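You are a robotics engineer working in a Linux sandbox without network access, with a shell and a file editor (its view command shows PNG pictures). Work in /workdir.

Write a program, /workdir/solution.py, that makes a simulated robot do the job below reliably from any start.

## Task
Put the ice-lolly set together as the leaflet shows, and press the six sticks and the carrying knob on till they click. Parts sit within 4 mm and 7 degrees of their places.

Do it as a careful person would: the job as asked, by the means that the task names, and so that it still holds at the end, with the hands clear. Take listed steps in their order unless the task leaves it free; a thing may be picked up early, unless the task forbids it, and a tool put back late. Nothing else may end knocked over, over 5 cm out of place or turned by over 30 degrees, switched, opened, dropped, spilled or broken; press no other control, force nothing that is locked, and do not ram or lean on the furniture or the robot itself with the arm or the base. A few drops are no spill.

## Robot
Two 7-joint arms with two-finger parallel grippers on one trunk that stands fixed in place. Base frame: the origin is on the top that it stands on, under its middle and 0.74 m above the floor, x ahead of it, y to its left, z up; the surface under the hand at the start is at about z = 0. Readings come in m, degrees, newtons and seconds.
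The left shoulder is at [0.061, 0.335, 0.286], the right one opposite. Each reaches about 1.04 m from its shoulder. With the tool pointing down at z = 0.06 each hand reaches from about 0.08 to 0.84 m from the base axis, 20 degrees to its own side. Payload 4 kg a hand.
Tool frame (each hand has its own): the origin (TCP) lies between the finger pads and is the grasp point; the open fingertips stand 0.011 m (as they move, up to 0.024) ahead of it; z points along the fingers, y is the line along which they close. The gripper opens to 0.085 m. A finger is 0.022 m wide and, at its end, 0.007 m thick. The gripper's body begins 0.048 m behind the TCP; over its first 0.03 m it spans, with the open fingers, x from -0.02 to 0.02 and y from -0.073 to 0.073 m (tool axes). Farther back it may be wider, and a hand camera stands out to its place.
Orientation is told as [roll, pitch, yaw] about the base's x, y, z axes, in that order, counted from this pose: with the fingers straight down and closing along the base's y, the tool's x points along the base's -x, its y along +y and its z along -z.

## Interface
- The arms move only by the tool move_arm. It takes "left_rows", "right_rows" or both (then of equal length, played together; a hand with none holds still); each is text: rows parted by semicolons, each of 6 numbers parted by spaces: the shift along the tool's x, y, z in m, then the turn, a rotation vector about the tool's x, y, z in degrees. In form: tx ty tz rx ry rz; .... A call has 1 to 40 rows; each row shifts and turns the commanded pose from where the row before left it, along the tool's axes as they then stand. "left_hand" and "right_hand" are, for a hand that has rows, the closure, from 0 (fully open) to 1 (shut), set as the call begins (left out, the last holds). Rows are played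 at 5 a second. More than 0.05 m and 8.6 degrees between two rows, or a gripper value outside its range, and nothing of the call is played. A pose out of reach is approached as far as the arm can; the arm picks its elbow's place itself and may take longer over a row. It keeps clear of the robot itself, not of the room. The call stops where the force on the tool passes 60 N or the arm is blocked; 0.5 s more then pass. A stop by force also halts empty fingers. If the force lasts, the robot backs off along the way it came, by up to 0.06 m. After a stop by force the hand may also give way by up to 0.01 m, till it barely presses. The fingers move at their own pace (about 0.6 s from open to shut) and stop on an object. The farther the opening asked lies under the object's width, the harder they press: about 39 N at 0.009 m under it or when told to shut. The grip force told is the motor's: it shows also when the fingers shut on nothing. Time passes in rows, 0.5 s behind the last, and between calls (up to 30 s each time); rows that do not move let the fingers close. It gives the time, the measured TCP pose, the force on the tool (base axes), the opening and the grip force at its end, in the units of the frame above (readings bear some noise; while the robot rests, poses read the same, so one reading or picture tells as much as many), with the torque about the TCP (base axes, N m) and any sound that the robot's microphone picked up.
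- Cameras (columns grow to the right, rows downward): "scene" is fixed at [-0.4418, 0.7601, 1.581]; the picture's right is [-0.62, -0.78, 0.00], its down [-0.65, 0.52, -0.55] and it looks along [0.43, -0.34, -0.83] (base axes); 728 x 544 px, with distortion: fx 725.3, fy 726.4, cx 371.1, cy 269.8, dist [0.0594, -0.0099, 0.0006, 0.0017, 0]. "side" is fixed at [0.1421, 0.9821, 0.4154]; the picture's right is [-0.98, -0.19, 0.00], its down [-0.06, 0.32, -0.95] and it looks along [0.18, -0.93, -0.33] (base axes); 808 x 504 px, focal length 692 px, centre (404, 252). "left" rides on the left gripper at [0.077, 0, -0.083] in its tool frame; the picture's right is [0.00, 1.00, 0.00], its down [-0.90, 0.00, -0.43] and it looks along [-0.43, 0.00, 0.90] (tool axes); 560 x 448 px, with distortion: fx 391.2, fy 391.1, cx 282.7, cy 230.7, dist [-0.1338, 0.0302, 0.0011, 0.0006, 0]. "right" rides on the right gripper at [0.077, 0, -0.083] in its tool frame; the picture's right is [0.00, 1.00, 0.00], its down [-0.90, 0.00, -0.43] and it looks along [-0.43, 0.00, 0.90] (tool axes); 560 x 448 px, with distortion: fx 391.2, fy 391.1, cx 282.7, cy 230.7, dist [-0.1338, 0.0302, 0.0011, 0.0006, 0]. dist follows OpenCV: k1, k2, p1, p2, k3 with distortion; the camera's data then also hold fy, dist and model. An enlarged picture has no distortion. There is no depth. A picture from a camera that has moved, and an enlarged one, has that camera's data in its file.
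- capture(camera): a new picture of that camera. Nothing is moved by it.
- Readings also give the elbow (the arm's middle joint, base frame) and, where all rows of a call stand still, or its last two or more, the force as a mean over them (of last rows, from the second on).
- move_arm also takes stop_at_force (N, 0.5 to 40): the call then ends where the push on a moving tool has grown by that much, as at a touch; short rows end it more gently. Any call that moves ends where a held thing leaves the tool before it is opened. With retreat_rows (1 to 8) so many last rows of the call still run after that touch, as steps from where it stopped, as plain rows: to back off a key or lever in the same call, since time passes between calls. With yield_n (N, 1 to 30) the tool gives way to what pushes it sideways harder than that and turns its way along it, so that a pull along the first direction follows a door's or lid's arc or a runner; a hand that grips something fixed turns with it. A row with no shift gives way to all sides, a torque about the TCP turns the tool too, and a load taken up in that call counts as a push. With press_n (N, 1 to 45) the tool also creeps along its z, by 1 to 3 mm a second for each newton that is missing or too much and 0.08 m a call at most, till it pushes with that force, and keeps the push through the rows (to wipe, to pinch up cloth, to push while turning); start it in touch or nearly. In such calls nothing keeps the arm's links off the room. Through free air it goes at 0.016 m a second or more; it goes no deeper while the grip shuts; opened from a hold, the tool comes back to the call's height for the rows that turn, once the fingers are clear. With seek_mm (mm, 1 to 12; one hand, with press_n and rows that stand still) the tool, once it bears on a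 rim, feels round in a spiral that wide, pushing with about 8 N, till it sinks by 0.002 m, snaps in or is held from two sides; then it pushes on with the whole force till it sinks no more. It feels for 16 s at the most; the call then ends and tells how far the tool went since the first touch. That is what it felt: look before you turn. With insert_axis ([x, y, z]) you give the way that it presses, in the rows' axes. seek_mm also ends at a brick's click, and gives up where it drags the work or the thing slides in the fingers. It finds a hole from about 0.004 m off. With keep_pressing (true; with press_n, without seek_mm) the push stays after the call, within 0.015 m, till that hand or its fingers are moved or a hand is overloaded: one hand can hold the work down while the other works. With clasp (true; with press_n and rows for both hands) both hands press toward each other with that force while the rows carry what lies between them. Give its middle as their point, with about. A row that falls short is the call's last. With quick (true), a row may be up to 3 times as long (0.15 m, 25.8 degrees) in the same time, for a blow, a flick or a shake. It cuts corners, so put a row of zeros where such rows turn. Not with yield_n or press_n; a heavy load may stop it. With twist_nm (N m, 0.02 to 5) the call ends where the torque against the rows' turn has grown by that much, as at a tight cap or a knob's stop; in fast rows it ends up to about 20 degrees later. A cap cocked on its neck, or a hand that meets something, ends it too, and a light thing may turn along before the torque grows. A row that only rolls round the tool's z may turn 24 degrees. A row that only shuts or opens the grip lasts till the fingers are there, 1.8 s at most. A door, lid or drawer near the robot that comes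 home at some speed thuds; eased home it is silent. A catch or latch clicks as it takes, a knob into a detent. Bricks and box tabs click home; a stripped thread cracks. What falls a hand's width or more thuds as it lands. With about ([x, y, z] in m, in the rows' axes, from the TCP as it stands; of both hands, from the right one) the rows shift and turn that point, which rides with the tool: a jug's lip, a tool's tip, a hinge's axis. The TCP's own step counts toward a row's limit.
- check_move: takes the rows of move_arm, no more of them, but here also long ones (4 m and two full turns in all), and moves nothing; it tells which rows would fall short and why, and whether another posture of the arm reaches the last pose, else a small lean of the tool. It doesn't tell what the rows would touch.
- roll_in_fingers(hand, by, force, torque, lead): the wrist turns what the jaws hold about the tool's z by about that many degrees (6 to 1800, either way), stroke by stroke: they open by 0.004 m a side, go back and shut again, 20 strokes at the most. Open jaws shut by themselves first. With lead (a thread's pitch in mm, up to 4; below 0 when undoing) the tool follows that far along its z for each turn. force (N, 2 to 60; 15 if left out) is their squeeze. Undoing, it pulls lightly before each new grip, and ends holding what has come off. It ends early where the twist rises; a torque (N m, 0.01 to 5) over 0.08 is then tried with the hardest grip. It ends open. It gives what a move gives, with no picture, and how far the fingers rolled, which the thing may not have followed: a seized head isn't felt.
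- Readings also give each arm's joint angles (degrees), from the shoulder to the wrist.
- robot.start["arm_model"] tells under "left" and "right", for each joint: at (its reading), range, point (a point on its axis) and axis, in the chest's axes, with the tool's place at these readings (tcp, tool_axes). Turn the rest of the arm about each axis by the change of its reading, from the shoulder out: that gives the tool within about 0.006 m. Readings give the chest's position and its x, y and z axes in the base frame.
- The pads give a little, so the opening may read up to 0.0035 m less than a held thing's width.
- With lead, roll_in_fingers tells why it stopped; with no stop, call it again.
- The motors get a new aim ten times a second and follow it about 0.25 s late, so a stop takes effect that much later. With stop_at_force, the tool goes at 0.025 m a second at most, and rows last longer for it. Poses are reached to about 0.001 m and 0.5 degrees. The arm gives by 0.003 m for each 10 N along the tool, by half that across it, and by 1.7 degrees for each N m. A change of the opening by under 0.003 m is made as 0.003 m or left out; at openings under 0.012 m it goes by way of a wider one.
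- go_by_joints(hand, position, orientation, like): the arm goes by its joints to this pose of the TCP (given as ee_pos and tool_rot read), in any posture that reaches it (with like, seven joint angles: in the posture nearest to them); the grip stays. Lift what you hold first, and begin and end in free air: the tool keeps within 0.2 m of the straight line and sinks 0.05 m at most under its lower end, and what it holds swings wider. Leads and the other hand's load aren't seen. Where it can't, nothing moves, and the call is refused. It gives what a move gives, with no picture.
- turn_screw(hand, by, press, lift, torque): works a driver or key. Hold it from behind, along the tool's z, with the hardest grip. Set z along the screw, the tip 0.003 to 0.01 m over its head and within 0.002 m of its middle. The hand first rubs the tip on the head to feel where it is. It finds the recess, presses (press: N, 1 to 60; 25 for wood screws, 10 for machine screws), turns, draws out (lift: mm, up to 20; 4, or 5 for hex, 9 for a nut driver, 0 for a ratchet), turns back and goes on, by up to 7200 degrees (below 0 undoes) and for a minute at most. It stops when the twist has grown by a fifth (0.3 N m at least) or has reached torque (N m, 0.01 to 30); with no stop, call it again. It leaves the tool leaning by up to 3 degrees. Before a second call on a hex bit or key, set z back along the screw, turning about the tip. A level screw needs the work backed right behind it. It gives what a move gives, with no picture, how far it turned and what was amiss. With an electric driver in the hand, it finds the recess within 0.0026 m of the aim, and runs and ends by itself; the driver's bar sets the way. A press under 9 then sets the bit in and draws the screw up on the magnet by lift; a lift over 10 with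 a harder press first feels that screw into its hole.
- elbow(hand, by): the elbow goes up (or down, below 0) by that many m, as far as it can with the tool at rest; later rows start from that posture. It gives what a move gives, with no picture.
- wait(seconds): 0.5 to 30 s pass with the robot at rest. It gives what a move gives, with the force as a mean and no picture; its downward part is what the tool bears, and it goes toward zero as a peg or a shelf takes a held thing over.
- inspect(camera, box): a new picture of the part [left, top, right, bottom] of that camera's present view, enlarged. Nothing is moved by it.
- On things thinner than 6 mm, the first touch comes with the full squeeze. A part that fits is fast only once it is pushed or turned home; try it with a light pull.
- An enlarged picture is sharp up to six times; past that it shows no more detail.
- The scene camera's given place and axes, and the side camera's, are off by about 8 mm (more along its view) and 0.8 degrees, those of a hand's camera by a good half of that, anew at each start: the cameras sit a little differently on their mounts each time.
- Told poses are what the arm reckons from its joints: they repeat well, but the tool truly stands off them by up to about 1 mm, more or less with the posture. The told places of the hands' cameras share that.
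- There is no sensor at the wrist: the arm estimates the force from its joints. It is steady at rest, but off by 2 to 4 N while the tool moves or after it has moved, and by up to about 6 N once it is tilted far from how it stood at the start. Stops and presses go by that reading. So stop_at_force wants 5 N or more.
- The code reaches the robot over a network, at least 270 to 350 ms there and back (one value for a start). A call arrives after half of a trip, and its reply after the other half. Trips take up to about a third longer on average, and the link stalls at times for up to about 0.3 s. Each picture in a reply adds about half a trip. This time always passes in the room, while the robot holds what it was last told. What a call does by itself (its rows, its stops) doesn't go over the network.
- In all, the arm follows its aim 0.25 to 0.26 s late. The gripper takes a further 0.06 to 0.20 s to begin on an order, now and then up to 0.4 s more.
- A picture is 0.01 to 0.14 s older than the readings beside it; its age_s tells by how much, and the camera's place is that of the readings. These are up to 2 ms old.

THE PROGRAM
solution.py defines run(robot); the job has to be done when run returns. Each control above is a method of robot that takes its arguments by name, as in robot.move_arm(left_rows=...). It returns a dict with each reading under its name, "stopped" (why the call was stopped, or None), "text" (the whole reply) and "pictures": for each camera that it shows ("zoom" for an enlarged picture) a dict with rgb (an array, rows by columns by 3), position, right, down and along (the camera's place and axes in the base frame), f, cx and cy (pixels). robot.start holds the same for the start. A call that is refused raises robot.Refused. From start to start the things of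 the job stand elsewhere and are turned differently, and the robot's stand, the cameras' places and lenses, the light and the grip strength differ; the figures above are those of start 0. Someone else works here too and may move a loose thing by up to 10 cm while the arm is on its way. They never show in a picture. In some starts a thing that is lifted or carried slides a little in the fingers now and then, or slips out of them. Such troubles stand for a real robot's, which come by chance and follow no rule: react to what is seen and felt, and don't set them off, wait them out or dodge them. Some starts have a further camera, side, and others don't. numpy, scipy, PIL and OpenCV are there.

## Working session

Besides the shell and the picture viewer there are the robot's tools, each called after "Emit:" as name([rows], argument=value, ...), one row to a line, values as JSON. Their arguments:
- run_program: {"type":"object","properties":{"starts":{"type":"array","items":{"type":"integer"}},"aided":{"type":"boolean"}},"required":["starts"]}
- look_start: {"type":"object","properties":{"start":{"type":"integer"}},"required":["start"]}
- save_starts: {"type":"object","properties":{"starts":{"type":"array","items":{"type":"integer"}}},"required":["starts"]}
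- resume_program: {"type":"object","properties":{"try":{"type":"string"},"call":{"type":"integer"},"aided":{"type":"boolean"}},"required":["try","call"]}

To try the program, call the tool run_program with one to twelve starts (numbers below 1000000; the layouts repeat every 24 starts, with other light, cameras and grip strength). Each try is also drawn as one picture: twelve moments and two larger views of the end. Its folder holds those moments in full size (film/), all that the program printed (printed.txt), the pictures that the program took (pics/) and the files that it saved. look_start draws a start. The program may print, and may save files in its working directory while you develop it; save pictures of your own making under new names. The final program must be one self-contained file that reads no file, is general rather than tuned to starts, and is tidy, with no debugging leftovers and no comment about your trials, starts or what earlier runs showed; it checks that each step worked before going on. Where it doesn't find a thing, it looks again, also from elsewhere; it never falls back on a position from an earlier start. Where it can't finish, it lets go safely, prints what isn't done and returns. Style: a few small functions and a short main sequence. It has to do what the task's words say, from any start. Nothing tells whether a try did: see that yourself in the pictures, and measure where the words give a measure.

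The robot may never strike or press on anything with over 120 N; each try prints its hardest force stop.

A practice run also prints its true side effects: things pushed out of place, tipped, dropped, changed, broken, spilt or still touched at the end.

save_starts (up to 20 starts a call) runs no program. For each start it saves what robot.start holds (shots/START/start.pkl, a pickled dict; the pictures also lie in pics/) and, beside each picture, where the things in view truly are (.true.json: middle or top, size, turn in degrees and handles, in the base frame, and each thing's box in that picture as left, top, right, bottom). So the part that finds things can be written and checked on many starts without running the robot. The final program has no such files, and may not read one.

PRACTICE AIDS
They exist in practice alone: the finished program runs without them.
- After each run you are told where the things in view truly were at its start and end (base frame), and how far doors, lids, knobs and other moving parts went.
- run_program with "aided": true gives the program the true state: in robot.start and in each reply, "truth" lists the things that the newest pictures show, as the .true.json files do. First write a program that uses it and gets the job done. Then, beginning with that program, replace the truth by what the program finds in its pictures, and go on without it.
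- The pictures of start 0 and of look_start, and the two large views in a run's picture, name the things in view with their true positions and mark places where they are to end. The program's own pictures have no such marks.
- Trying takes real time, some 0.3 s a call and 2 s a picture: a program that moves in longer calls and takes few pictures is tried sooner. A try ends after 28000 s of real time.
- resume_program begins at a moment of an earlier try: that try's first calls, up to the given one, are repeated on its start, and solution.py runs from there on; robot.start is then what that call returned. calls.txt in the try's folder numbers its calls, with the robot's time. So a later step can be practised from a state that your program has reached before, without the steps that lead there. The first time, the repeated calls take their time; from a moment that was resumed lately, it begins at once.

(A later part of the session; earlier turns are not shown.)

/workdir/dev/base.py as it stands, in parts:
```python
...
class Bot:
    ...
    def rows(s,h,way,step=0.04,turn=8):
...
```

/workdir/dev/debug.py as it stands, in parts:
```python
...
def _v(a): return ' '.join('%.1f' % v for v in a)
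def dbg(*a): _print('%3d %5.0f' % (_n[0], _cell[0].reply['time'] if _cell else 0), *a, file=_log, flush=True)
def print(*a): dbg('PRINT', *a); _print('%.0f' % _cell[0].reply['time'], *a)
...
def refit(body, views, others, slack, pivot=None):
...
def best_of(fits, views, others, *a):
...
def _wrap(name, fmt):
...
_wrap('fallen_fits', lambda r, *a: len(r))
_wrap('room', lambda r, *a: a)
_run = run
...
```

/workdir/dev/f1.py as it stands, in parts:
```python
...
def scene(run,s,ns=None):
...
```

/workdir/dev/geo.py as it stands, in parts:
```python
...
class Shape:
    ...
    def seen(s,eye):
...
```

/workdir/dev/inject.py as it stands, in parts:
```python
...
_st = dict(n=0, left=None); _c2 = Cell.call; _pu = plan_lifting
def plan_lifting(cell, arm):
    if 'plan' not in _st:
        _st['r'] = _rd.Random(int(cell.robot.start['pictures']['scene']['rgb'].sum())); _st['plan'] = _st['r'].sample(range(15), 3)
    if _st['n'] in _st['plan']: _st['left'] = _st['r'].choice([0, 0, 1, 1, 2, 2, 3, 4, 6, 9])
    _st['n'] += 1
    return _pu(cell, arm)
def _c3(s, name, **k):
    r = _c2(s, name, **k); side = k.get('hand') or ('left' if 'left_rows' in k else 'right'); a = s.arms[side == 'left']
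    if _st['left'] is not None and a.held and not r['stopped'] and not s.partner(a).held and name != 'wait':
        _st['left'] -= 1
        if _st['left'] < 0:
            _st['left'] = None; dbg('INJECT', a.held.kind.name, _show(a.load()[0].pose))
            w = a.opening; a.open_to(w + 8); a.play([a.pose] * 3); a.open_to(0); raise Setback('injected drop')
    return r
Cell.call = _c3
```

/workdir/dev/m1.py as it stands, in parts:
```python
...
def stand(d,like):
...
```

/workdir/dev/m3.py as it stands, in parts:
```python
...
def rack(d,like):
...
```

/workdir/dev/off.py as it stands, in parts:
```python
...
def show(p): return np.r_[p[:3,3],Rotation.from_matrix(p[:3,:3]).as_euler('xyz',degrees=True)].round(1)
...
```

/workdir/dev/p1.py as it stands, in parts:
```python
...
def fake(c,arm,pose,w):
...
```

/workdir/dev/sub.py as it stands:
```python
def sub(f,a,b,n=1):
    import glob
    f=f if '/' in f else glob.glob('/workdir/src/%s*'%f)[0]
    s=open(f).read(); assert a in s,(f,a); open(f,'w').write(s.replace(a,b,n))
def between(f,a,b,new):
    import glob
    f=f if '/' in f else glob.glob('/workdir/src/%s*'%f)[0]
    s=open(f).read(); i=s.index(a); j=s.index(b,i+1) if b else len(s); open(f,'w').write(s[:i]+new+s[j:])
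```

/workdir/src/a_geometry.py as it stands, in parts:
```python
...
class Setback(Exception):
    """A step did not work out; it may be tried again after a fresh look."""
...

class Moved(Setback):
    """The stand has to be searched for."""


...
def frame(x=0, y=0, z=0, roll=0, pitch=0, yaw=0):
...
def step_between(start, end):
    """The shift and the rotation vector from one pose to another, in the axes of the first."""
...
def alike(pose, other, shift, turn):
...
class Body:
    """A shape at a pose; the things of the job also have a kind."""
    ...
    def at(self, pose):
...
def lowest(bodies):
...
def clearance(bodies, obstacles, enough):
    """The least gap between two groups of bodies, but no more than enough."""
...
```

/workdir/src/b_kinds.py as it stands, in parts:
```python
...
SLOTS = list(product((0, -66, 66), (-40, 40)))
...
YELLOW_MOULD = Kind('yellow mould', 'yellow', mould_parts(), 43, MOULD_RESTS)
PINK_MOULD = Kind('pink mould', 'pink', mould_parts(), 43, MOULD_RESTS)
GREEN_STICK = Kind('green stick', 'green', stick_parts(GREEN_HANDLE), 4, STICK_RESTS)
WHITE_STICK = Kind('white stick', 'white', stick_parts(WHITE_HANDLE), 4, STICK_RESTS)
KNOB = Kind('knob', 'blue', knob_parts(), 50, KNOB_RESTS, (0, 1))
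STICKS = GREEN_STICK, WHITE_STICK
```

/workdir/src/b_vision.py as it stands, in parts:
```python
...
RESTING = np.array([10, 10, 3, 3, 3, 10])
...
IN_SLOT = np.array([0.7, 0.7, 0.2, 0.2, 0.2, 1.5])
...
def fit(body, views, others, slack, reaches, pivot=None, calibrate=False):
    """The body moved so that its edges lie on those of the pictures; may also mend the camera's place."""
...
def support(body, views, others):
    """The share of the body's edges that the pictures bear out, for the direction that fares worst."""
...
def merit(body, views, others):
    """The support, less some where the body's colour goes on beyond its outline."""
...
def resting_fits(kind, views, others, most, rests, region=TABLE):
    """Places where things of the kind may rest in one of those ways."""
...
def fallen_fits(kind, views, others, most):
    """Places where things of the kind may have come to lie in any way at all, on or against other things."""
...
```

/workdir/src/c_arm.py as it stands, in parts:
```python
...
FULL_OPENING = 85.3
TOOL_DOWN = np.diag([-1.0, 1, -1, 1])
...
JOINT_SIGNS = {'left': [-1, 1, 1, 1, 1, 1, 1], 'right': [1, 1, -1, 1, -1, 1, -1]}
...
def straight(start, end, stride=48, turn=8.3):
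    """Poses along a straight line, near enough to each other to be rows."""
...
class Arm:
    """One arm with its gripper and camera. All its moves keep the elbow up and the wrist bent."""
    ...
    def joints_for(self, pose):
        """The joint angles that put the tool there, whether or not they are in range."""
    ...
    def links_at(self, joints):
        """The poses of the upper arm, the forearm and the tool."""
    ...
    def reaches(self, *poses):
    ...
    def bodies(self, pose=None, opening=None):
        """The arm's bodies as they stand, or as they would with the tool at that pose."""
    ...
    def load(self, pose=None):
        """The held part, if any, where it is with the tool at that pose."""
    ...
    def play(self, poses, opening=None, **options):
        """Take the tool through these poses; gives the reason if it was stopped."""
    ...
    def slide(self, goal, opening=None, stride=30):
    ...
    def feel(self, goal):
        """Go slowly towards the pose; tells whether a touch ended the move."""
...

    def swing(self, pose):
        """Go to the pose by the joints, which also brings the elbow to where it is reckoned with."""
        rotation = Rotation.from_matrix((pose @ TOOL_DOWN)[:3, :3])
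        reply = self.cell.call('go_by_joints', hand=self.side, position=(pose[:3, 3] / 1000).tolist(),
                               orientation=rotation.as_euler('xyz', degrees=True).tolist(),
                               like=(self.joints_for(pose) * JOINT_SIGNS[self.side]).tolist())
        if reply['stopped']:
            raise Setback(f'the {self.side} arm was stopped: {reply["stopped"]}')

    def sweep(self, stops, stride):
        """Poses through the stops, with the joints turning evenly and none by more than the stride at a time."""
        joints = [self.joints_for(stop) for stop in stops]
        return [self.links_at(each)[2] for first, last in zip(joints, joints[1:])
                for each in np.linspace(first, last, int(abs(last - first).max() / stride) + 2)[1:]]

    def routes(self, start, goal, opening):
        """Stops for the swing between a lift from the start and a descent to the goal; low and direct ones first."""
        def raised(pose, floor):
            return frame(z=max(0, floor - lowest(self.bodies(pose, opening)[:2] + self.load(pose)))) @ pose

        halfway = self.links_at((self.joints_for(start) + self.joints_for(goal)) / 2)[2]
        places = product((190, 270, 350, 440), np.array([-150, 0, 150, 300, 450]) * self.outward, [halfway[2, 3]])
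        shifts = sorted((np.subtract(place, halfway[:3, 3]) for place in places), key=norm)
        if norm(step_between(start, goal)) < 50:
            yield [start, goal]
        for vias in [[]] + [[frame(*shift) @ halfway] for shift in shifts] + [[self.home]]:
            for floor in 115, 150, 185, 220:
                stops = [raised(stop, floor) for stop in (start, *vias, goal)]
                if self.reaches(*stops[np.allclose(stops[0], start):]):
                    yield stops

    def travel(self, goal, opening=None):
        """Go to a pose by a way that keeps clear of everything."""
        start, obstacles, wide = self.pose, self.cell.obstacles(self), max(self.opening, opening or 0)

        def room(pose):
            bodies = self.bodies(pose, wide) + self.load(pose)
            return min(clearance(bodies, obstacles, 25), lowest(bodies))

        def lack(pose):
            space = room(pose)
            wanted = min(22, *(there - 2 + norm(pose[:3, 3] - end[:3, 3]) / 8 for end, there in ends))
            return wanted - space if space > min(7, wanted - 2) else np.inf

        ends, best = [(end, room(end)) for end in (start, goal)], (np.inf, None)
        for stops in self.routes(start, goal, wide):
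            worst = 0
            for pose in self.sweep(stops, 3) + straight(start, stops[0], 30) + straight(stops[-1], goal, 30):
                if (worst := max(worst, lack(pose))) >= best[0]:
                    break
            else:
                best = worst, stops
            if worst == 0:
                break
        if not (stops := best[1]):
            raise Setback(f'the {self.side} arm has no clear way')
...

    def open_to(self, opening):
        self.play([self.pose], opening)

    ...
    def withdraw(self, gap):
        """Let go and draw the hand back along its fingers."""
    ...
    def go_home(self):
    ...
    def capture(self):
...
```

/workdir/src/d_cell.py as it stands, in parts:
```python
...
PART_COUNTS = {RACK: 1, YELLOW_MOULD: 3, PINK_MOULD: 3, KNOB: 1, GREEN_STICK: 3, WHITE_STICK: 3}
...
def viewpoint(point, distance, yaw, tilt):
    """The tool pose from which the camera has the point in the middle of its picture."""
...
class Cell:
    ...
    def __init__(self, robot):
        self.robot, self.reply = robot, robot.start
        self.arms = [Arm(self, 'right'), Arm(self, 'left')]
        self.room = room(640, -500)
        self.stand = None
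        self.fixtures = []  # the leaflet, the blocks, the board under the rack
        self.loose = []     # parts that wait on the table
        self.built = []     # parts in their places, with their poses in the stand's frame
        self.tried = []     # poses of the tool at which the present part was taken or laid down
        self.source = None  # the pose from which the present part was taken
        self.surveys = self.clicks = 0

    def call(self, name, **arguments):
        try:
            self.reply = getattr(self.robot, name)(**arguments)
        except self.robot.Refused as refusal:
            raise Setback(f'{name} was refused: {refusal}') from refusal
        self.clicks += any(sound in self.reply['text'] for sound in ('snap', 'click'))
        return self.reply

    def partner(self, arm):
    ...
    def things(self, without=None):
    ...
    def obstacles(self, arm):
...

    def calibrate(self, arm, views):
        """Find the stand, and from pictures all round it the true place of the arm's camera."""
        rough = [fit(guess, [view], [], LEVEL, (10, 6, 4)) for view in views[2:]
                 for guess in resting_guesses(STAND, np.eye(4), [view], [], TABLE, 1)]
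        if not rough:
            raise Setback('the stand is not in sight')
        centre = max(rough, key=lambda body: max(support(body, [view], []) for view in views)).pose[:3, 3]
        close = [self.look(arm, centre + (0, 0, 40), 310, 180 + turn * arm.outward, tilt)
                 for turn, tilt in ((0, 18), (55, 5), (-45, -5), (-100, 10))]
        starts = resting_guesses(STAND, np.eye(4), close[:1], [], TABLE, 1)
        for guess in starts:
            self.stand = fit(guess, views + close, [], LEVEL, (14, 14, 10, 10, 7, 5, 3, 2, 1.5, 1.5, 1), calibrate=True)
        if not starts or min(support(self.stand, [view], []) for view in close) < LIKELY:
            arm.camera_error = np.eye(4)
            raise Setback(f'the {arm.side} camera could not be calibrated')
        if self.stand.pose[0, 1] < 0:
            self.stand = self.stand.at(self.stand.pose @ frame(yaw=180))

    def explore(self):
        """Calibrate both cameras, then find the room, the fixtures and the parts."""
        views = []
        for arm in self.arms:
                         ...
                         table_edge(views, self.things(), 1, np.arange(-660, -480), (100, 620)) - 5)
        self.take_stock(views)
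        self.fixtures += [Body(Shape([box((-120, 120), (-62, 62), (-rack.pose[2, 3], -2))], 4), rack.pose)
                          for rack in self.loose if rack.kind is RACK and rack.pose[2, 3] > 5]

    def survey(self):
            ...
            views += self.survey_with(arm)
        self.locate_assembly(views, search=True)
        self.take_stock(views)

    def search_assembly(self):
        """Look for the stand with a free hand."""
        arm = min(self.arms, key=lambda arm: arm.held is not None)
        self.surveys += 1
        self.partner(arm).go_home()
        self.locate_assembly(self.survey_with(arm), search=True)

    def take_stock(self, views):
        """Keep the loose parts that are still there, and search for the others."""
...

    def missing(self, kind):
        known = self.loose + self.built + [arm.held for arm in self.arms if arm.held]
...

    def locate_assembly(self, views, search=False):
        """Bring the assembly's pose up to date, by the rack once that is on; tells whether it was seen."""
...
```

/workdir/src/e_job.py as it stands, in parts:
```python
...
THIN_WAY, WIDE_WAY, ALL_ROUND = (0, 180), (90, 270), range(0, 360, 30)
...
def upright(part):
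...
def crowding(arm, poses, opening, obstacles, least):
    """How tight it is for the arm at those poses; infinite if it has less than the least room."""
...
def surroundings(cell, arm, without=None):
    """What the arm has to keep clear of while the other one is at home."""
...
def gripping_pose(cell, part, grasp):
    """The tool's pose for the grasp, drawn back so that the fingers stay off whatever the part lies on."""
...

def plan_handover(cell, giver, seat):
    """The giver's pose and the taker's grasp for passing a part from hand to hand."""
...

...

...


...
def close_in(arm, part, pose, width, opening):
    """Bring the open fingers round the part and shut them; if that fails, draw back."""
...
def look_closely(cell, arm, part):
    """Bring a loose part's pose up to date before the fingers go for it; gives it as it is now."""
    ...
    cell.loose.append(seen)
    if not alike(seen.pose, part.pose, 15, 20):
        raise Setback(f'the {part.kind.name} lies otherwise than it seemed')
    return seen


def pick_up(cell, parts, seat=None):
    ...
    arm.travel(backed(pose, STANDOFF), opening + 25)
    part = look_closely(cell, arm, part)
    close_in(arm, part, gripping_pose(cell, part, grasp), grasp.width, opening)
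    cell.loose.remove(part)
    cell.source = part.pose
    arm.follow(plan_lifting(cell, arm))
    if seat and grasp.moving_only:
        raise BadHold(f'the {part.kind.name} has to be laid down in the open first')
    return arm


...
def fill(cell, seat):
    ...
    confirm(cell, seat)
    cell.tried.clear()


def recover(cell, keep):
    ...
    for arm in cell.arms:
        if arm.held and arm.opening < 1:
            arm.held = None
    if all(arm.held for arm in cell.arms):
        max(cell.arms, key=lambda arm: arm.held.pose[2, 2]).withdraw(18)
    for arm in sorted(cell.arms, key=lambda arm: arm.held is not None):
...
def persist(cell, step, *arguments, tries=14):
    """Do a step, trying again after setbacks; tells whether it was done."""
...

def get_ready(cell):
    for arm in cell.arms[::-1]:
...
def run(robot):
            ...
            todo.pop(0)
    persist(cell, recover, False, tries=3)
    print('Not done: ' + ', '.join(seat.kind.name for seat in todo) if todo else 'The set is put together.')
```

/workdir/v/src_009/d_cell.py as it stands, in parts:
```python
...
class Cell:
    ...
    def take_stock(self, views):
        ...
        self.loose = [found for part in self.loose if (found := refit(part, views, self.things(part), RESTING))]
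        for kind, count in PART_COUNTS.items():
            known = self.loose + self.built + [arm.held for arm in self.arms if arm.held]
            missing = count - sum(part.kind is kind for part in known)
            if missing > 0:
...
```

```bash
cd /workdir; export OMP_NUM_THREADS=1 OPENBLAS_NUM_THREADS=1; awk '$2>1795 && $2<1811' runs/014_start32/log.txt | grep " q " | cut -c1-130; cat > dev/p4.py <<'E'
from f1 import *
from p1 import fake
def case(s,n,at,goal,w,rm):
    c,vs,T=scene(14,s,[n]); c.room=room(*rm); R,L=c.arms; p=L.pose
    part=min(c.loose,key=lambda b:norm(b.centre-at)); c.loose.remove(part)
    g=frame(*(np.array(at)-(0,0,75)-p[:3,3]))@p; L.held=part.at(inv(g)@part.pose); fake(c,L,frame(z=75)@g,w); fake(c,R,R.home,85)
    return c,L,frame(*goal)@TOOL_DOWN
if __name__=='__main__':
  for a in ((25,423,(208.6,-326.6,98.5),(258.2,-1.2,228.9,72,50.8,129),48,(652,-530)),(35,338,(134.2,33.3,113.5),(253.2,23.1,207.3,58.6,45.5,111),9,(652,-530))):
    c,L,goal=case(*a); ob=c.obstacles(L); w=L.opening
    def worst(p): return min((round(clearance([b],[o],25)),i,j) for i,b in enumerate(L.bodies(p,w)+L.load(p)) for j,o in enumerate(ob))
    print(L.joints_for(L.pose).round(),L.joints_for(goal).round(),worst(L.pose),worst(goal),len(ob)); k=0
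    for n,stops in enumerate(L.routes(L.pose,goal,w)):
        if n in(0,1,4,12,24): print(n,[s[:3,3].round() for s in stops],[worst(p) for p in straight(L.pose,stops[0],30)][-1:],min(worst(p)+(k,) for k,p in enumerate(L.sweep(stops,6))))
    print('routes',n+1)
E
ls runs/014_start25/v4[12]*.pkl runs/014_start35/v33*.pkl | tr '\n' ' '; python3 dev/p4.py
```

```text
836  1803  . go_by_joints R 1  270.2 -438.3 138.2 w85.3 F 0.6 0.7 2.0 q [-16,20,2,124,9,55,-24] ey-374 
837  1805  .  R 1 _hand=0.43 269.8 -438.9 112.7 w48.4 F 0.7 -2.5 -1.3 q [-16,23,2,126,9,50,-24] ey-381 
839  1808  .  R 3 _hand=0.72 241.9 -445.6 63.2 w23.2 F -0.3 0.0 -0.5 q [-34,22,-3,143,4,19,-4] ey-425 
840  1810  .  R 1 force=9 245.5 -444.2 65.6 w23.2 F 0.7 -0.1 -0.6 q [-57,26,-33,142,36,24,-40] ey-484 the right upper arm leant on
runs/014_start25/v414.pkl runs/014_start25/v423.pkl runs/014_start35/v335.pkl runs/014_start35/v338.pkl [-77.  62.   0.  42.  -1.  77. -23.] [-13.  44.   0. 118. -64.  86. 126.] (17, 2, 4) (25, 0, 0) 29
0 [array([ 209., -327.,  141.]), array([258.,  -1., 229.])] [(12, 1, 25)] (-6, 0, 20, 8)
1 [array([ 209., -327.,  176.]), array([258.,  -1., 229.])] [(6, 1, 26)] (-14, 1, 25, 1)
4 [array([ 209., -327.,  141.]), array([ 270., -150.,  153.]), array([258.,  -1., 229.])] [(12, 1, 25)] (-2, 1, 25, 0)
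12 [array([ 209., -327.,  141.]), array([270.,   0., 153.]), array([258.,  -1., 229.])] [(12, 1, 25)] (-4, 1, 25, 0)
24 [array([ 209., -327.,  211.]), array([350.,   0., 223.]), array([258.,  -1., 230.])] [(0, 1, 26)] (-15, 1, 25, 1)
routes 75
[-72.  27.   0. 116.  -5.  52.  -7.] [-15.  41.   0. 113. -54.  83. 118.] (4, 0, 3) (25, 0, 0) 29
0 [array([134.,  33., 154.]), array([253.,  23., 207.])] [(4, 0, 3)] (8, 0, 3, 0)
1 [array([134.,  33., 189.]), array([253.,  23., 207.])] [(4, 0, 3)] (8, 0, 3, 0)
4 [array([134.,  33., 154.]), array([190.,   0., 155.]), array([253.,  23., 207.])] [(4, 0, 3)] (11, 0, 3, 0)
12 [array([134.,  33., 154.]), array([270.,   0., 155.]), array([253.,  23., 207.])] [(4, 0, 3)] (3, 4, 14, 6)
24 [array([134.,  33., 154.]), array([350.,   0., 155.]), array([253.,  23., 207.])] [(4, 0, 3)] (6, 4, 14, 3)
routes 76
```

```bash
cd /workdir; export OMP_NUM_THREADS=1 OPENBLAS_NUM_THREADS=1; cp -r src src_bak3; python3 - <<'E'
import sys; sys.path.insert(0,'dev')
from sub import *
sub('a_', '''class Moved(Setback):''', '''class Refusal(Setback):
    """The robot did not accept a call."""


class Moved(Setback):''')
sub('d_', '''            raise Setback(f'{name} was refused: {refusal}') from refusal
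''', '''            raise Refusal(f'{name} was refused: {refusal}') from refusal
        if 'left the tool' in (self.reply['stopped'] or ''):
            raise Setback('a part slipped out of the fingers')
''')
between('c_', "    def swing(self", "    def sweep(", '''    def swing(self, pose):
        """Go to the pose by the joints, which also brings the elbow to where it is reckoned with; or else by rows."""
        rotation = Rotation.from_matrix((pose @ TOOL_DOWN)[:3, :3])
        try:
            stopped = self.cell.call('go_by_joints', hand=self.side, position=(pose[:3, 3] / 1000).tolist(),
                                     orientation=rotation.as_euler('xyz', degrees=True).tolist(),
                                     like=(self.joints_for(pose) * JOINT_SIGNS[self.side]).tolist())['stopped']
        except Refusal:
            stopped = self.play(self.sweep([self.pose, pose], 2))
        if stopped:
            raise Setback(f'the {self.side} arm was stopped: {stopped}')

''')
between('c_', "    def routes(self", "    def open_to(", '''    def routes(self, start, goal, opening):
        """Stops for the swing between a lift from the start and a descent to the goal; low and direct ones first."""
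        def raised(pose, floor):
            return frame(z=max(0, floor - lowest(self.bodies(pose, opening)[:2] + self.load(pose)))) @ pose

        if norm(step_between(start, goal)) < 50:
            yield [start, goal]
        halfway = self.links_at((self.joints_for(start) + self.joints_for(goal)) / 2)[2]
        places = sorted(product((190, 270, 350, 440), np.arange(-150, 451, 150) * self.outward),
                        key=lambda place: norm(place - halfway[:2, 3]))
        detours = [[frame(*(place - pose[:2, 3])) @ pose] for place in places for pose in (halfway, start, goal)]
        for vias, floor in product([[]] + detours, (115, 150, 185, 220)):
            stops = [raised(stop, floor) for stop in (start, *vias, goal)]
            if self.reaches(*stops[np.allclose(stops[0], start):]):
                yield stops

    def plan_travel(self, goal, opening):
        """The first route that keeps well clear of everything, or else the one that keeps clearest."""
        start, obstacles = self.pose, self.cell.obstacles(self)

        def room(pose):
            bodies = self.bodies(pose, opening) + self.load(pose)
            return min(clearance(bodies, obstacles, 25), lowest(bodies))

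        def lack(stops, bound):
            ends, worst = [(stop[:3, 3], room(stop) - 2) for stop in (stops[0], stops[-1])], 0
            for pose in self.sweep(stops, 3):
                space = room(pose)
                worst = max(worst, min(22, *(there + norm(pose[:3, 3] - end) / 8 for end, there in ends)) - space)
                if worst >= bound or space < min(7, *(there for _, there in ends)):
                    return np.inf
            return worst if keeps_room(start, stops[0]) and keeps_room(goal, stops[-1]) else np.inf

        def keeps_room(end, above):
            return min(map(room, straight(end, above, 30))) > min(7, room(end) - 2)

        best = np.inf, None
        for number, stops in enumerate(self.routes(start, goal, opening)):
            if number / 15 >= best[0]:
                break
            best = min(best, (number / 15 + lack(stops, best[0]), stops), key=lambda option: option[0])
        if not best[1]:
            raise Setback(f'the {self.side} arm has no clear way')
        return best[1]

    def travel(self, goal, opening=None):
        """Go to a pose by a clear way."""
        stops = self.plan_travel(goal, max(self.opening, opening or 0))
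        if not alike(self.pose, stops[0], 1, 1):
            self.slide(stops[0])
        for pose in self.sweep(stops, 50):
            self.swing(pose)
        self.slide(goal, opening)

''')
# ---- cell
sub('d_', "        self.surveys = self.clicks = 0", "        self.lost_at = []   # where a part that slipped out was last held\n        self.surveys = self.clicks = 0")
sub('d_', "    def calibrate(self", '''    def look_round(self, point):
        """Close pictures of a place from as many sides as an arm can get to."""
        arm, views = self.arms[int(point[1] > 0)], []
        self.partner(arm).go_home()
        for yaw, tilt in (50, 0), (115, 0), (180, 20), (245, 0), (310, 0):
            for distance in 250, 310, 370:
                pose = viewpoint(point, distance, yaw + 15 * (self.surveys % 3 - 1), tilt)
                if arm.reaches(pose) and clearance(arm.bodies(pose, FULL_OPENING), self.obstacles(arm), 20) == 20:
                    arm.travel(pose, None if arm.held else FULL_OPENING)
                    views.append(arm.capture())
                    break
        return views

    def calibrate(self''')
sub('d_', "        self.take_stock(views)\n        self.fixtures +=", '''        for kind, count in PART_COUNTS.items():
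            self.loose += best_of(resting_fits(kind, views, self.things(), count, kind.rests), views, self.things(), count)
        self.fixtures +=''')
sub('d_', "        self.fixtures = []\n        for kind, region", "        self.fixtures, self.loose = [], []\n        for kind, region")
sub('d_', "        self.locate_assembly(views, search=True)\n        self.take_stock(views)\n", '''        self.locate_assembly(views, search=True)
        self.loose = [found for part in self.loose if (found := refit(part, views, self.things(part), RESTING))]
        for kind in filter(self.missing, PART_COUNTS):
            hints = [part.centre for part in self.search(kind, views)]
            for hint in hints + [place for place in self.lost_at if all(norm(place - hint) > 90 for hint in hints)]:
                views += self.look_round(hint)
            self.loose += self.search(kind, views)
''')
between('d_', "    def take_stock(", "    def missing(", '''    def search(self, kind, views):
        """The missing parts of the kind, wherever they have fallen, be it into the rack."""
        others, count = self.things(), self.missing(kind)
        slots = [Body(kind.shape, self.stand.pose @ frame(*slot, 20), kind) for slot in SLOTS if kind in MOULDS and self.built]
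        fits = [fit(slot, views, others, IN_SLOT, (2, 1.5, 1)) for slot in slots]
        fits += resting_fits(kind, views, others, count, kind.rests) + fallen_fits(kind, views, others, count)
        return best_of(fits, views, others, count)

''')
sub('b_k', "STICKS = GREEN_STICK, WHITE_STICK", "MOULDS, STICKS = (YELLOW_MOULD, PINK_MOULD), (GREEN_STICK, WHITE_STICK)")
# ---- job
between('e_', "def plan_lifting(", "def plan_handover(", '''def plan_lifting(cell, arm):
    """Poses that lift the held part: along its axis out of a hole, or with a step aside from under something."""
    def way(aside, full_at=12):
        return [frame(*aside * min(1, height / full_at), height) @ arm.pose for height in (6, 12, 30, 50, 75)]

    def space(aside):
        return min(clearance(arm.bodies(pose)[:2] + arm.load(pose), cell.things(), 4) for pose in way(aside)[1:])

    axis = arm.load()[0].pose[:3, 2]
    if 0.5 < abs(axis[2]) < 0.99 and clearance(arm.load(), cell.things(), 0) < -3:
        return way(50 * axis[:2] / axis[2], 50)
    steps = [] if upright(arm.load()[0]) else [frame(yaw=yaw)[:2, 0] * far for far in (10, 25) for yaw in ALL_ROUND]
    return way(max([np.zeros(2)] + steps, key=lambda aside: space(aside) - norm(aside) / 10))


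''')
sub('e_', '''    if not alike(seen.pose, part.pose, 15, 20):
        raise Setback(f'the {part.kind.name} lies otherwise than it seemed')
''', '')
sub('e_', '''    part = look_closely(cell, arm, part)
    close_in(arm, part, gripping_pose(cell, part, grasp), grasp.width, opening)
''', '''    part = look_closely(cell, arm, part)
    planned, pose = pose, gripping_pose(cell, part, grasp)
    if not alike(pose, planned, 15, 15) or not arm.reaches(pose) or crowding(
            arm, [pose], opening, surroundings(cell, arm, part), -1) == np.inf:
        raise Setback(f'the {part.kind.name} lies otherwise than it seemed')
    close_in(arm, part, pose, grasp.width, opening)
''')
sub('e_', '''        if arm.held and arm.opening < 1:
            arm.held = None
''', '''        if arm.held and arm.opening < 1:
            below = arm.load()[0].centre
            cell.lost_at, arm.held = [np.r_[below[:2], min(below[2], 50)]], None
''')
sub('e_', "    cell.tried.clear()\n", "    cell.tried, cell.lost_at = [], []\n")
sub('e_', "def get_ready(cell):", '''def leave_off(cell):
    """Have the hands empty and clear; a part that cannot be taken to an open place is set down where it is."""
    if not persist(cell, recover, False, tries=3):
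        for arm in cell.arms:
            if arm.held:
                arm.feel(frame(z=-lowest(arm.load())) @ arm.pose)
                arm.withdraw(14)


def get_ready(cell):''')
sub('e_', "    persist(cell, recover, False, tries=3)\n    print", "    persist(cell, leave_off, tries=1)\n    print")
sub('dev/debug.py', "_wrap('room'", '''_pt = Arm.plan_travel
def _ptr(s, goal, op):
    t = _tm.time()
    try: r = _pt(s, goal, op)
    except Setback:
        _pk.dump(dict(side=s.side, goal=goal, op=op, held=s.held and (s.held.kind.name, s.held.pose)), open('noway%03d.pkl' % _n[0], 'wb')); s.capture(); raise
    if len(r) > 2 or _tm.time() - t > 3: dbg('route %.0fs' % (_tm.time() - t), [_v(p[:3, 3]) for p in r])
    return r
Arm.plan_travel = _ptr
_wrap('room\'''')
sub('dev/inject.py', "_st['r'].choice([0, 0, 1, 1, 2, 2, 3, 4, 6, 9])", "_st['r'].choice([0, 0, 1, 1, 1, 2, 2, 3, 5])")
sub('dev/inject.py', "range(15), 3)", "range(15), 2)")
E
cat > dev/p5.py <<'E'
from p4 import *
for a in ((25,423,(208.6,-326.6,98.5),(258.2,-1.2,228.9,72,50.8,129),48,(652,-530)),(35,338,(134.2,33.3,113.5),(253.2,23.1,207.3,58.6,45.5,111),9,(652,-530))):
    c,L,goal=case(*a); t=time.time()
    try: print([show(p) for p in L.plan_travel(goal,L.opening)],time.time()-t)
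    except Setback as e: print(e,time.time()-t)
E
python3 dev/p5.py; grep -n "Cell.call\|def call" -A9 src/d_cell.py | head -14
```

```text
[array([ 208.6, -326.6,  140.7,  179.1,    1. ,  -53.1]), array([ 190. , -150. ,  228.9,  108. ,  -50.8,  -51. ]), array([258.2,  -1.2, 228.9, 108. , -50.8, -51. ])] 10.071144342422485
[array([134.2,  33.3, 153.9, 178.5,  14.7, -60.5]), array([253.2,  23.1, 207.3, 121.4, -45.5, -69. ])] 0.2734949588775635
39:    def call(self, name, **arguments):
40-        try:
41-            self.reply = getattr(self.robot, name)(**arguments)
42-        except self.robot.Refused as refusal:
43-            raise Refusal(f'{name} was refused: {refusal}') from refusal
44-        if 'left the tool' in (self.reply['stopped'] or ''):
45-            raise Setback('a part slipped out of the fingers')
46-        self.clicks += any(sound in self.reply['text'] for sound in ('snap', 'click'))
47-        return self.reply
48-
```

```bash
cd /workdir; export OMP_NUM_THREADS=1 OPENBLAS_NUM_THREADS=1; cat > dev/f2.py <<'E'
from f1 import *
for s,t0,k in ((24,302,YELLOW_MOULD),(26,232,YELLOW_MOULD),(27,252,YELLOW_MOULD),(29,428,YELLOW_MOULD),(28,498,PINK_MOULD),(30,560,PINK_MOULD))[int(sys.argv[1])::2]:
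    inj=[int(l.split()[0]) for l in open('runs/014_start%d/log.txt'%s) if 'injected' in l and abs(float(l.split()[1])-t0)<3][0]
    ns=sorted(int(f[-7:-4]) for f in glob.glob('runs/014_start%d/v*.pkl'%s)); ns=[n for n in ns if n>inj][:8]
    c,vs,T=scene(14,s,ns); o=c.things(); print(s,[(show(b.pose),round(support(b,vs,o),2),round(merit(b,vs,o),2)) for b in c.search(k,vs)],flush=True)
    print('   slots',[round(merit(fit(Body(k.shape,c.stand.pose@frame(*x,20),k),vs,o,IN_SLOT,(2,1.5,1)),vs,o),2) for x in SLOTS])
E
(python3 dev/f2.py 0 & python3 dev/f2.py 1; wait)
```

```text
26 [(array([375.5,  69. ,  20. ,   0.1,   0. , -89.9]), np.float64(0.56), np.float64(0.56))]
24 [(array([375.1,   3.9,  20. ,  -0. ,   0.1, -89.3]), np.float64(0.68), np.float64(0.68))]
   slots [np.float64(0.0), np.float64(0.56), np.float64(0.0), np.float64(-0.02), np.float64(0.0), np.float64(0.0)]
29 [(array([375.1,   4.1,  20.1,   0.1,   0. , -89.8]), np.float64(0.54), np.float64(0.54))]
   slots [np.float64(0.0), np.float64(0.0), np.float64(0.0), np.float64(0.0), np.float64(0.0), np.float64(0.68)]
27 [(array([373.9, 134.1,  20.4,   0. ,   0. , -90. ]), np.float64(0.53), np.float64(0.53))]
   slots [np.float64(0.0), np.float64(-0.03), np.float64(0.0), np.float64(0.0), np.float64(0.0), np.float64(0.54)]
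30 [(array([294.9, 135.3,  20.2,   0. ,   0. , -89.5]), np.float64(0.6), np.float64(0.6))]
   slots [np.float64(-0.0), np.float64(0.0), np.float64(0.6), np.float64(0.0), np.float64(0.0), np.float64(0.0)]
   slots [np.float64(0.0), np.float64(-0.02), np.float64(0.0), np.float64(0.53), np.float64(0.0), np.float64(0.0)]
28 [(array([286.1,  98.8,  20.2,   0. ,   0. , -87.1]), np.float64(0.55), np.float64(0.55))]
   slots [np.float64(-0.01), np.float64(0.0), np.float64(0.55), np.float64(0.0), np.float64(0.0), np.float64(0.0)]
```

```bash
cd /workdir; ls; wc -l src/*.py; cat dev/build.py; cat dev/inject.py; cat dev/debug.py
```

```text
dev
pics
runs
shots
solution.py
src
src_bak1
src_bak2
src_bak3
start0
tab.py
v
  194 src/a_geometry.py
   73 src/b_kinds.py
  365 src/b_vision.py
  228 src/c_arm.py
  176 src/d_cell.py
  472 src/e_job.py
 1508 total
import sys,glob,os
os.chdir('/workdir')
parts=[open(f).read() for f in sorted(glob.glob('src/[a-e]_*.py'))]
src=''.join(parts).rstrip()+'\n'
for extra in sys.argv[1:]: src+='\n\n'+open(extra).read()
open('solution.py','w').write(src); print(len(src.splitlines()),'lines')
# dev: lets parts fall now and then
import random as _rd
_st = dict(n=0, left=None); _c2 = Cell.call; _pu = plan_lifting
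def plan_lifting(cell, arm):
    if 'plan' not in _st:
        _st['r'] = _rd.Random(int(cell.robot.start['pictures']['scene']['rgb'].sum())); _st['plan'] = _st['r'].sample(range(15), 2)
    if _st['n'] in _st['plan']: _st['left'] = _st['r'].choice([0, 0, 1, 1, 1, 2, 2, 3, 5])
    _st['n'] += 1
    return _pu(cell, arm)
def _c3(s, name, **k):
    r = _c2(s, name, **k); side = k.get('hand') or ('left' if 'left_rows' in k else 'right'); a = s.arms[side == 'left']
    if _st['left'] is not None and a.held and not r['stopped'] and not s.partner(a).held and name != 'wait':
        _st['left'] -= 1
        if _st['left'] < 0:
            _st['left'] = None; dbg('INJECT', a.held.kind.name, _show(a.load()[0].pose))
            w = a.opening; a.open_to(w + 8); a.play([a.pose] * 3); a.open_to(0); raise Setback('injected drop')
    return r
Cell.call = _c3
# ---- development only
import pickle as _pk, time as _tm, traceback as _tb, re as _re
_log = open('log.txt', 'w'); _n = [0]; _t0 = _tm.time(); _cell = []; _print = print; _truth = {}
def _show(p): return ' '.join('%.1f' % v for v in np.r_[p[:3, 3], Rotation.from_matrix(p[:3, :3]).as_euler('xyz', degrees=True)])
def _v(a): return ' '.join('%.1f' % v for v in a)
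def dbg(*a): _print('%3d %5.0f' % (_n[0], _cell[0].reply['time'] if _cell else 0), *a, file=_log, flush=True)
def print(*a): dbg('PRINT', *a); _print('%.0f' % _cell[0].reply['time'], *a)
_init = Cell.__init__
def _i(s, r): _init(s, r); _cell.append(s)
Cell.__init__ = _i
_call = Cell.call
def _c(s, name, **k):
    _n[0] += 1; r = _call(s, name, **k)
    side = k.get('hand') or ('left' if 'left_rows' in k else 'right'); a = s.arms[side == 'left']
    extra = ' '.join('%s=%.2g' % (x[-5:], y) for x, y in k.items() if 'rows' not in x and x not in ('like', 'position', 'orientation', 'hand', 'insert_axis'))
    txt = [l for l in r['text'].splitlines() if not _re.match(r'(left|right|time|chest|head)', l)]
    dbg(' .', name.replace('move_arm', ''), side[0].upper(), k.get(side + '_rows', '').count(';') + 1, extra, _v(a.pose[:3, 3]), 'w%.1f' % a.opening, 'F', _v(a.read('ft_force')), 'q', str(a.read('joint angles').round().astype(int).tolist()).replace(' ', ''), 'ey%.0f' % (a.read('elbow')[1] * 1000), ' | '.join(txt))
    return r
_play = Arm.play
def _pl(s, poses, *a, **k):
    r = _play(s, poses, *a, **k); e = step_between(poses[-1], s.pose)
    if norm(e[:3]) > 2.2 or norm(e[3:]) > 1: dbg('   off', _v(e))
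    return r
Arm.play = _pl
Cell.call = _c
_cap = Arm.capture
def _cp(s):
    _n[0] += 1; r = s.cell.robot.capture(camera=s.side); v = View(r['pictures'][s.side], s); v.n = _n[0]; c = s.cell
    pack = lambda bs: [(b.kind.name, b.pose) for b in bs if b and b.kind]
    _pk.dump(dict(truth=r.get('truth'), fix=[b.pose for b in c.fixtures], side=s.side, pic=v.picture, reply={k: x for k, x in c.reply.items() if k != 'pictures'}, cam=[a.camera_error for a in c.arms], things=pack(c.things()), held=pack(s.load()), other=pack(c.partner(s).load())), open('v%03d.pkl' % v.n, 'wb'))
    return v
Arm.capture = _cp
def _draw(v, b, others, name):
    im = v.picture['rgb'].copy(); p, _ = v.outline(b); p = p[v.shows(p, others)]
    for u in v.project(p): cv2.circle(im, (int(u[0] * 16), int(u[1] * 16)), 8, (255, 0, 0), -1, cv2.LINE_AA, 4)
    cv2.imwrite('o%03d_%s.jpg' % (v.n, name.replace(' ', '_')), im[..., ::-1])
_refit = refit
def refit(body, views, others, slack, pivot=None):
    r = _refit(body, views, others, slack, pivot); b = r or body
    dbg('refit', body.kind.name, 'v%d' % views[0].n, 'sup %.2f' % support(b, views, others), 'NONE' if r is None else 'd ' + _v(step_between(body.pose, r.pose)), 'at', _show(b.pose))
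    for v in views if len(views) <= 3 else (): _draw(v, b, others, body.kind.name)
    return r
_best = best_of
def best_of(fits, views, others, *a):
    r = _best(fits, views, others, *a)
    if fits: dbg('best', fits[0].kind.name, 'v%d' % views[0].n, ['%.2f %s' % (support(b, views, others), _show(b.pose)) for b in r])
    return r
def _wrap(name, fmt):
    f = globals()[name]
    def g(*a, **k):
        t = _tm.time(); r = f(*a, **k); dbg(name, '%.1fs' % (_tm.time() - t), fmt(r, *a)); return r
    globals()[name] = g
_wrap('plan_picking', lambda r, *a: r[1] and ('%.0f' % r[0], r[1][0].kind.name, _show(r[1][0].pose), r[1][1].side, r[1][2].width, r[1][3], _show(r[1][4] @ TOOL_DOWN)))
_wrap('plan_handover', lambda r, *a: (_show(r[0] @ TOOL_DOWN), r[1].width))
_wrap('check_hold', lambda r, c, arm, v: _show(arm.held.pose @ TOOL_DOWN))
_wrap('target', lambda r, c, seat, v: _v(step_between(c.stand.pose @ seat.pose, r)))
_wrap('plan_putting_down', lambda r, *a: _show(r @ TOOL_DOWN))
_wrap('fallen_fits', lambda r, *a: len(r))
_pt = Arm.plan_travel
def _ptr(s, goal, op):
    t = _tm.time()
    try: r = _pt(s, goal, op)
    except Setback:
        _pk.dump(dict(side=s.side, goal=goal, op=op, held=s.held and (s.held.kind.name, s.held.pose)), open('noway%03d.pkl' % _n[0], 'wb')); s.capture(); raise
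    if len(r) > 2 or _tm.time() - t > 3: dbg('route %.0fs' % (_tm.time() - t), [_v(p[:3, 3]) for p in r])
    return r
Arm.plan_travel = _ptr
_wrap('room', lambda r, *a: a)
_run = run
def run(robot):
    try: _run(robot)
    except Exception: dbg(_tb.format_exc()); raise
    finally: _print('real %.0f' % (_tm.time() - _t0))
```

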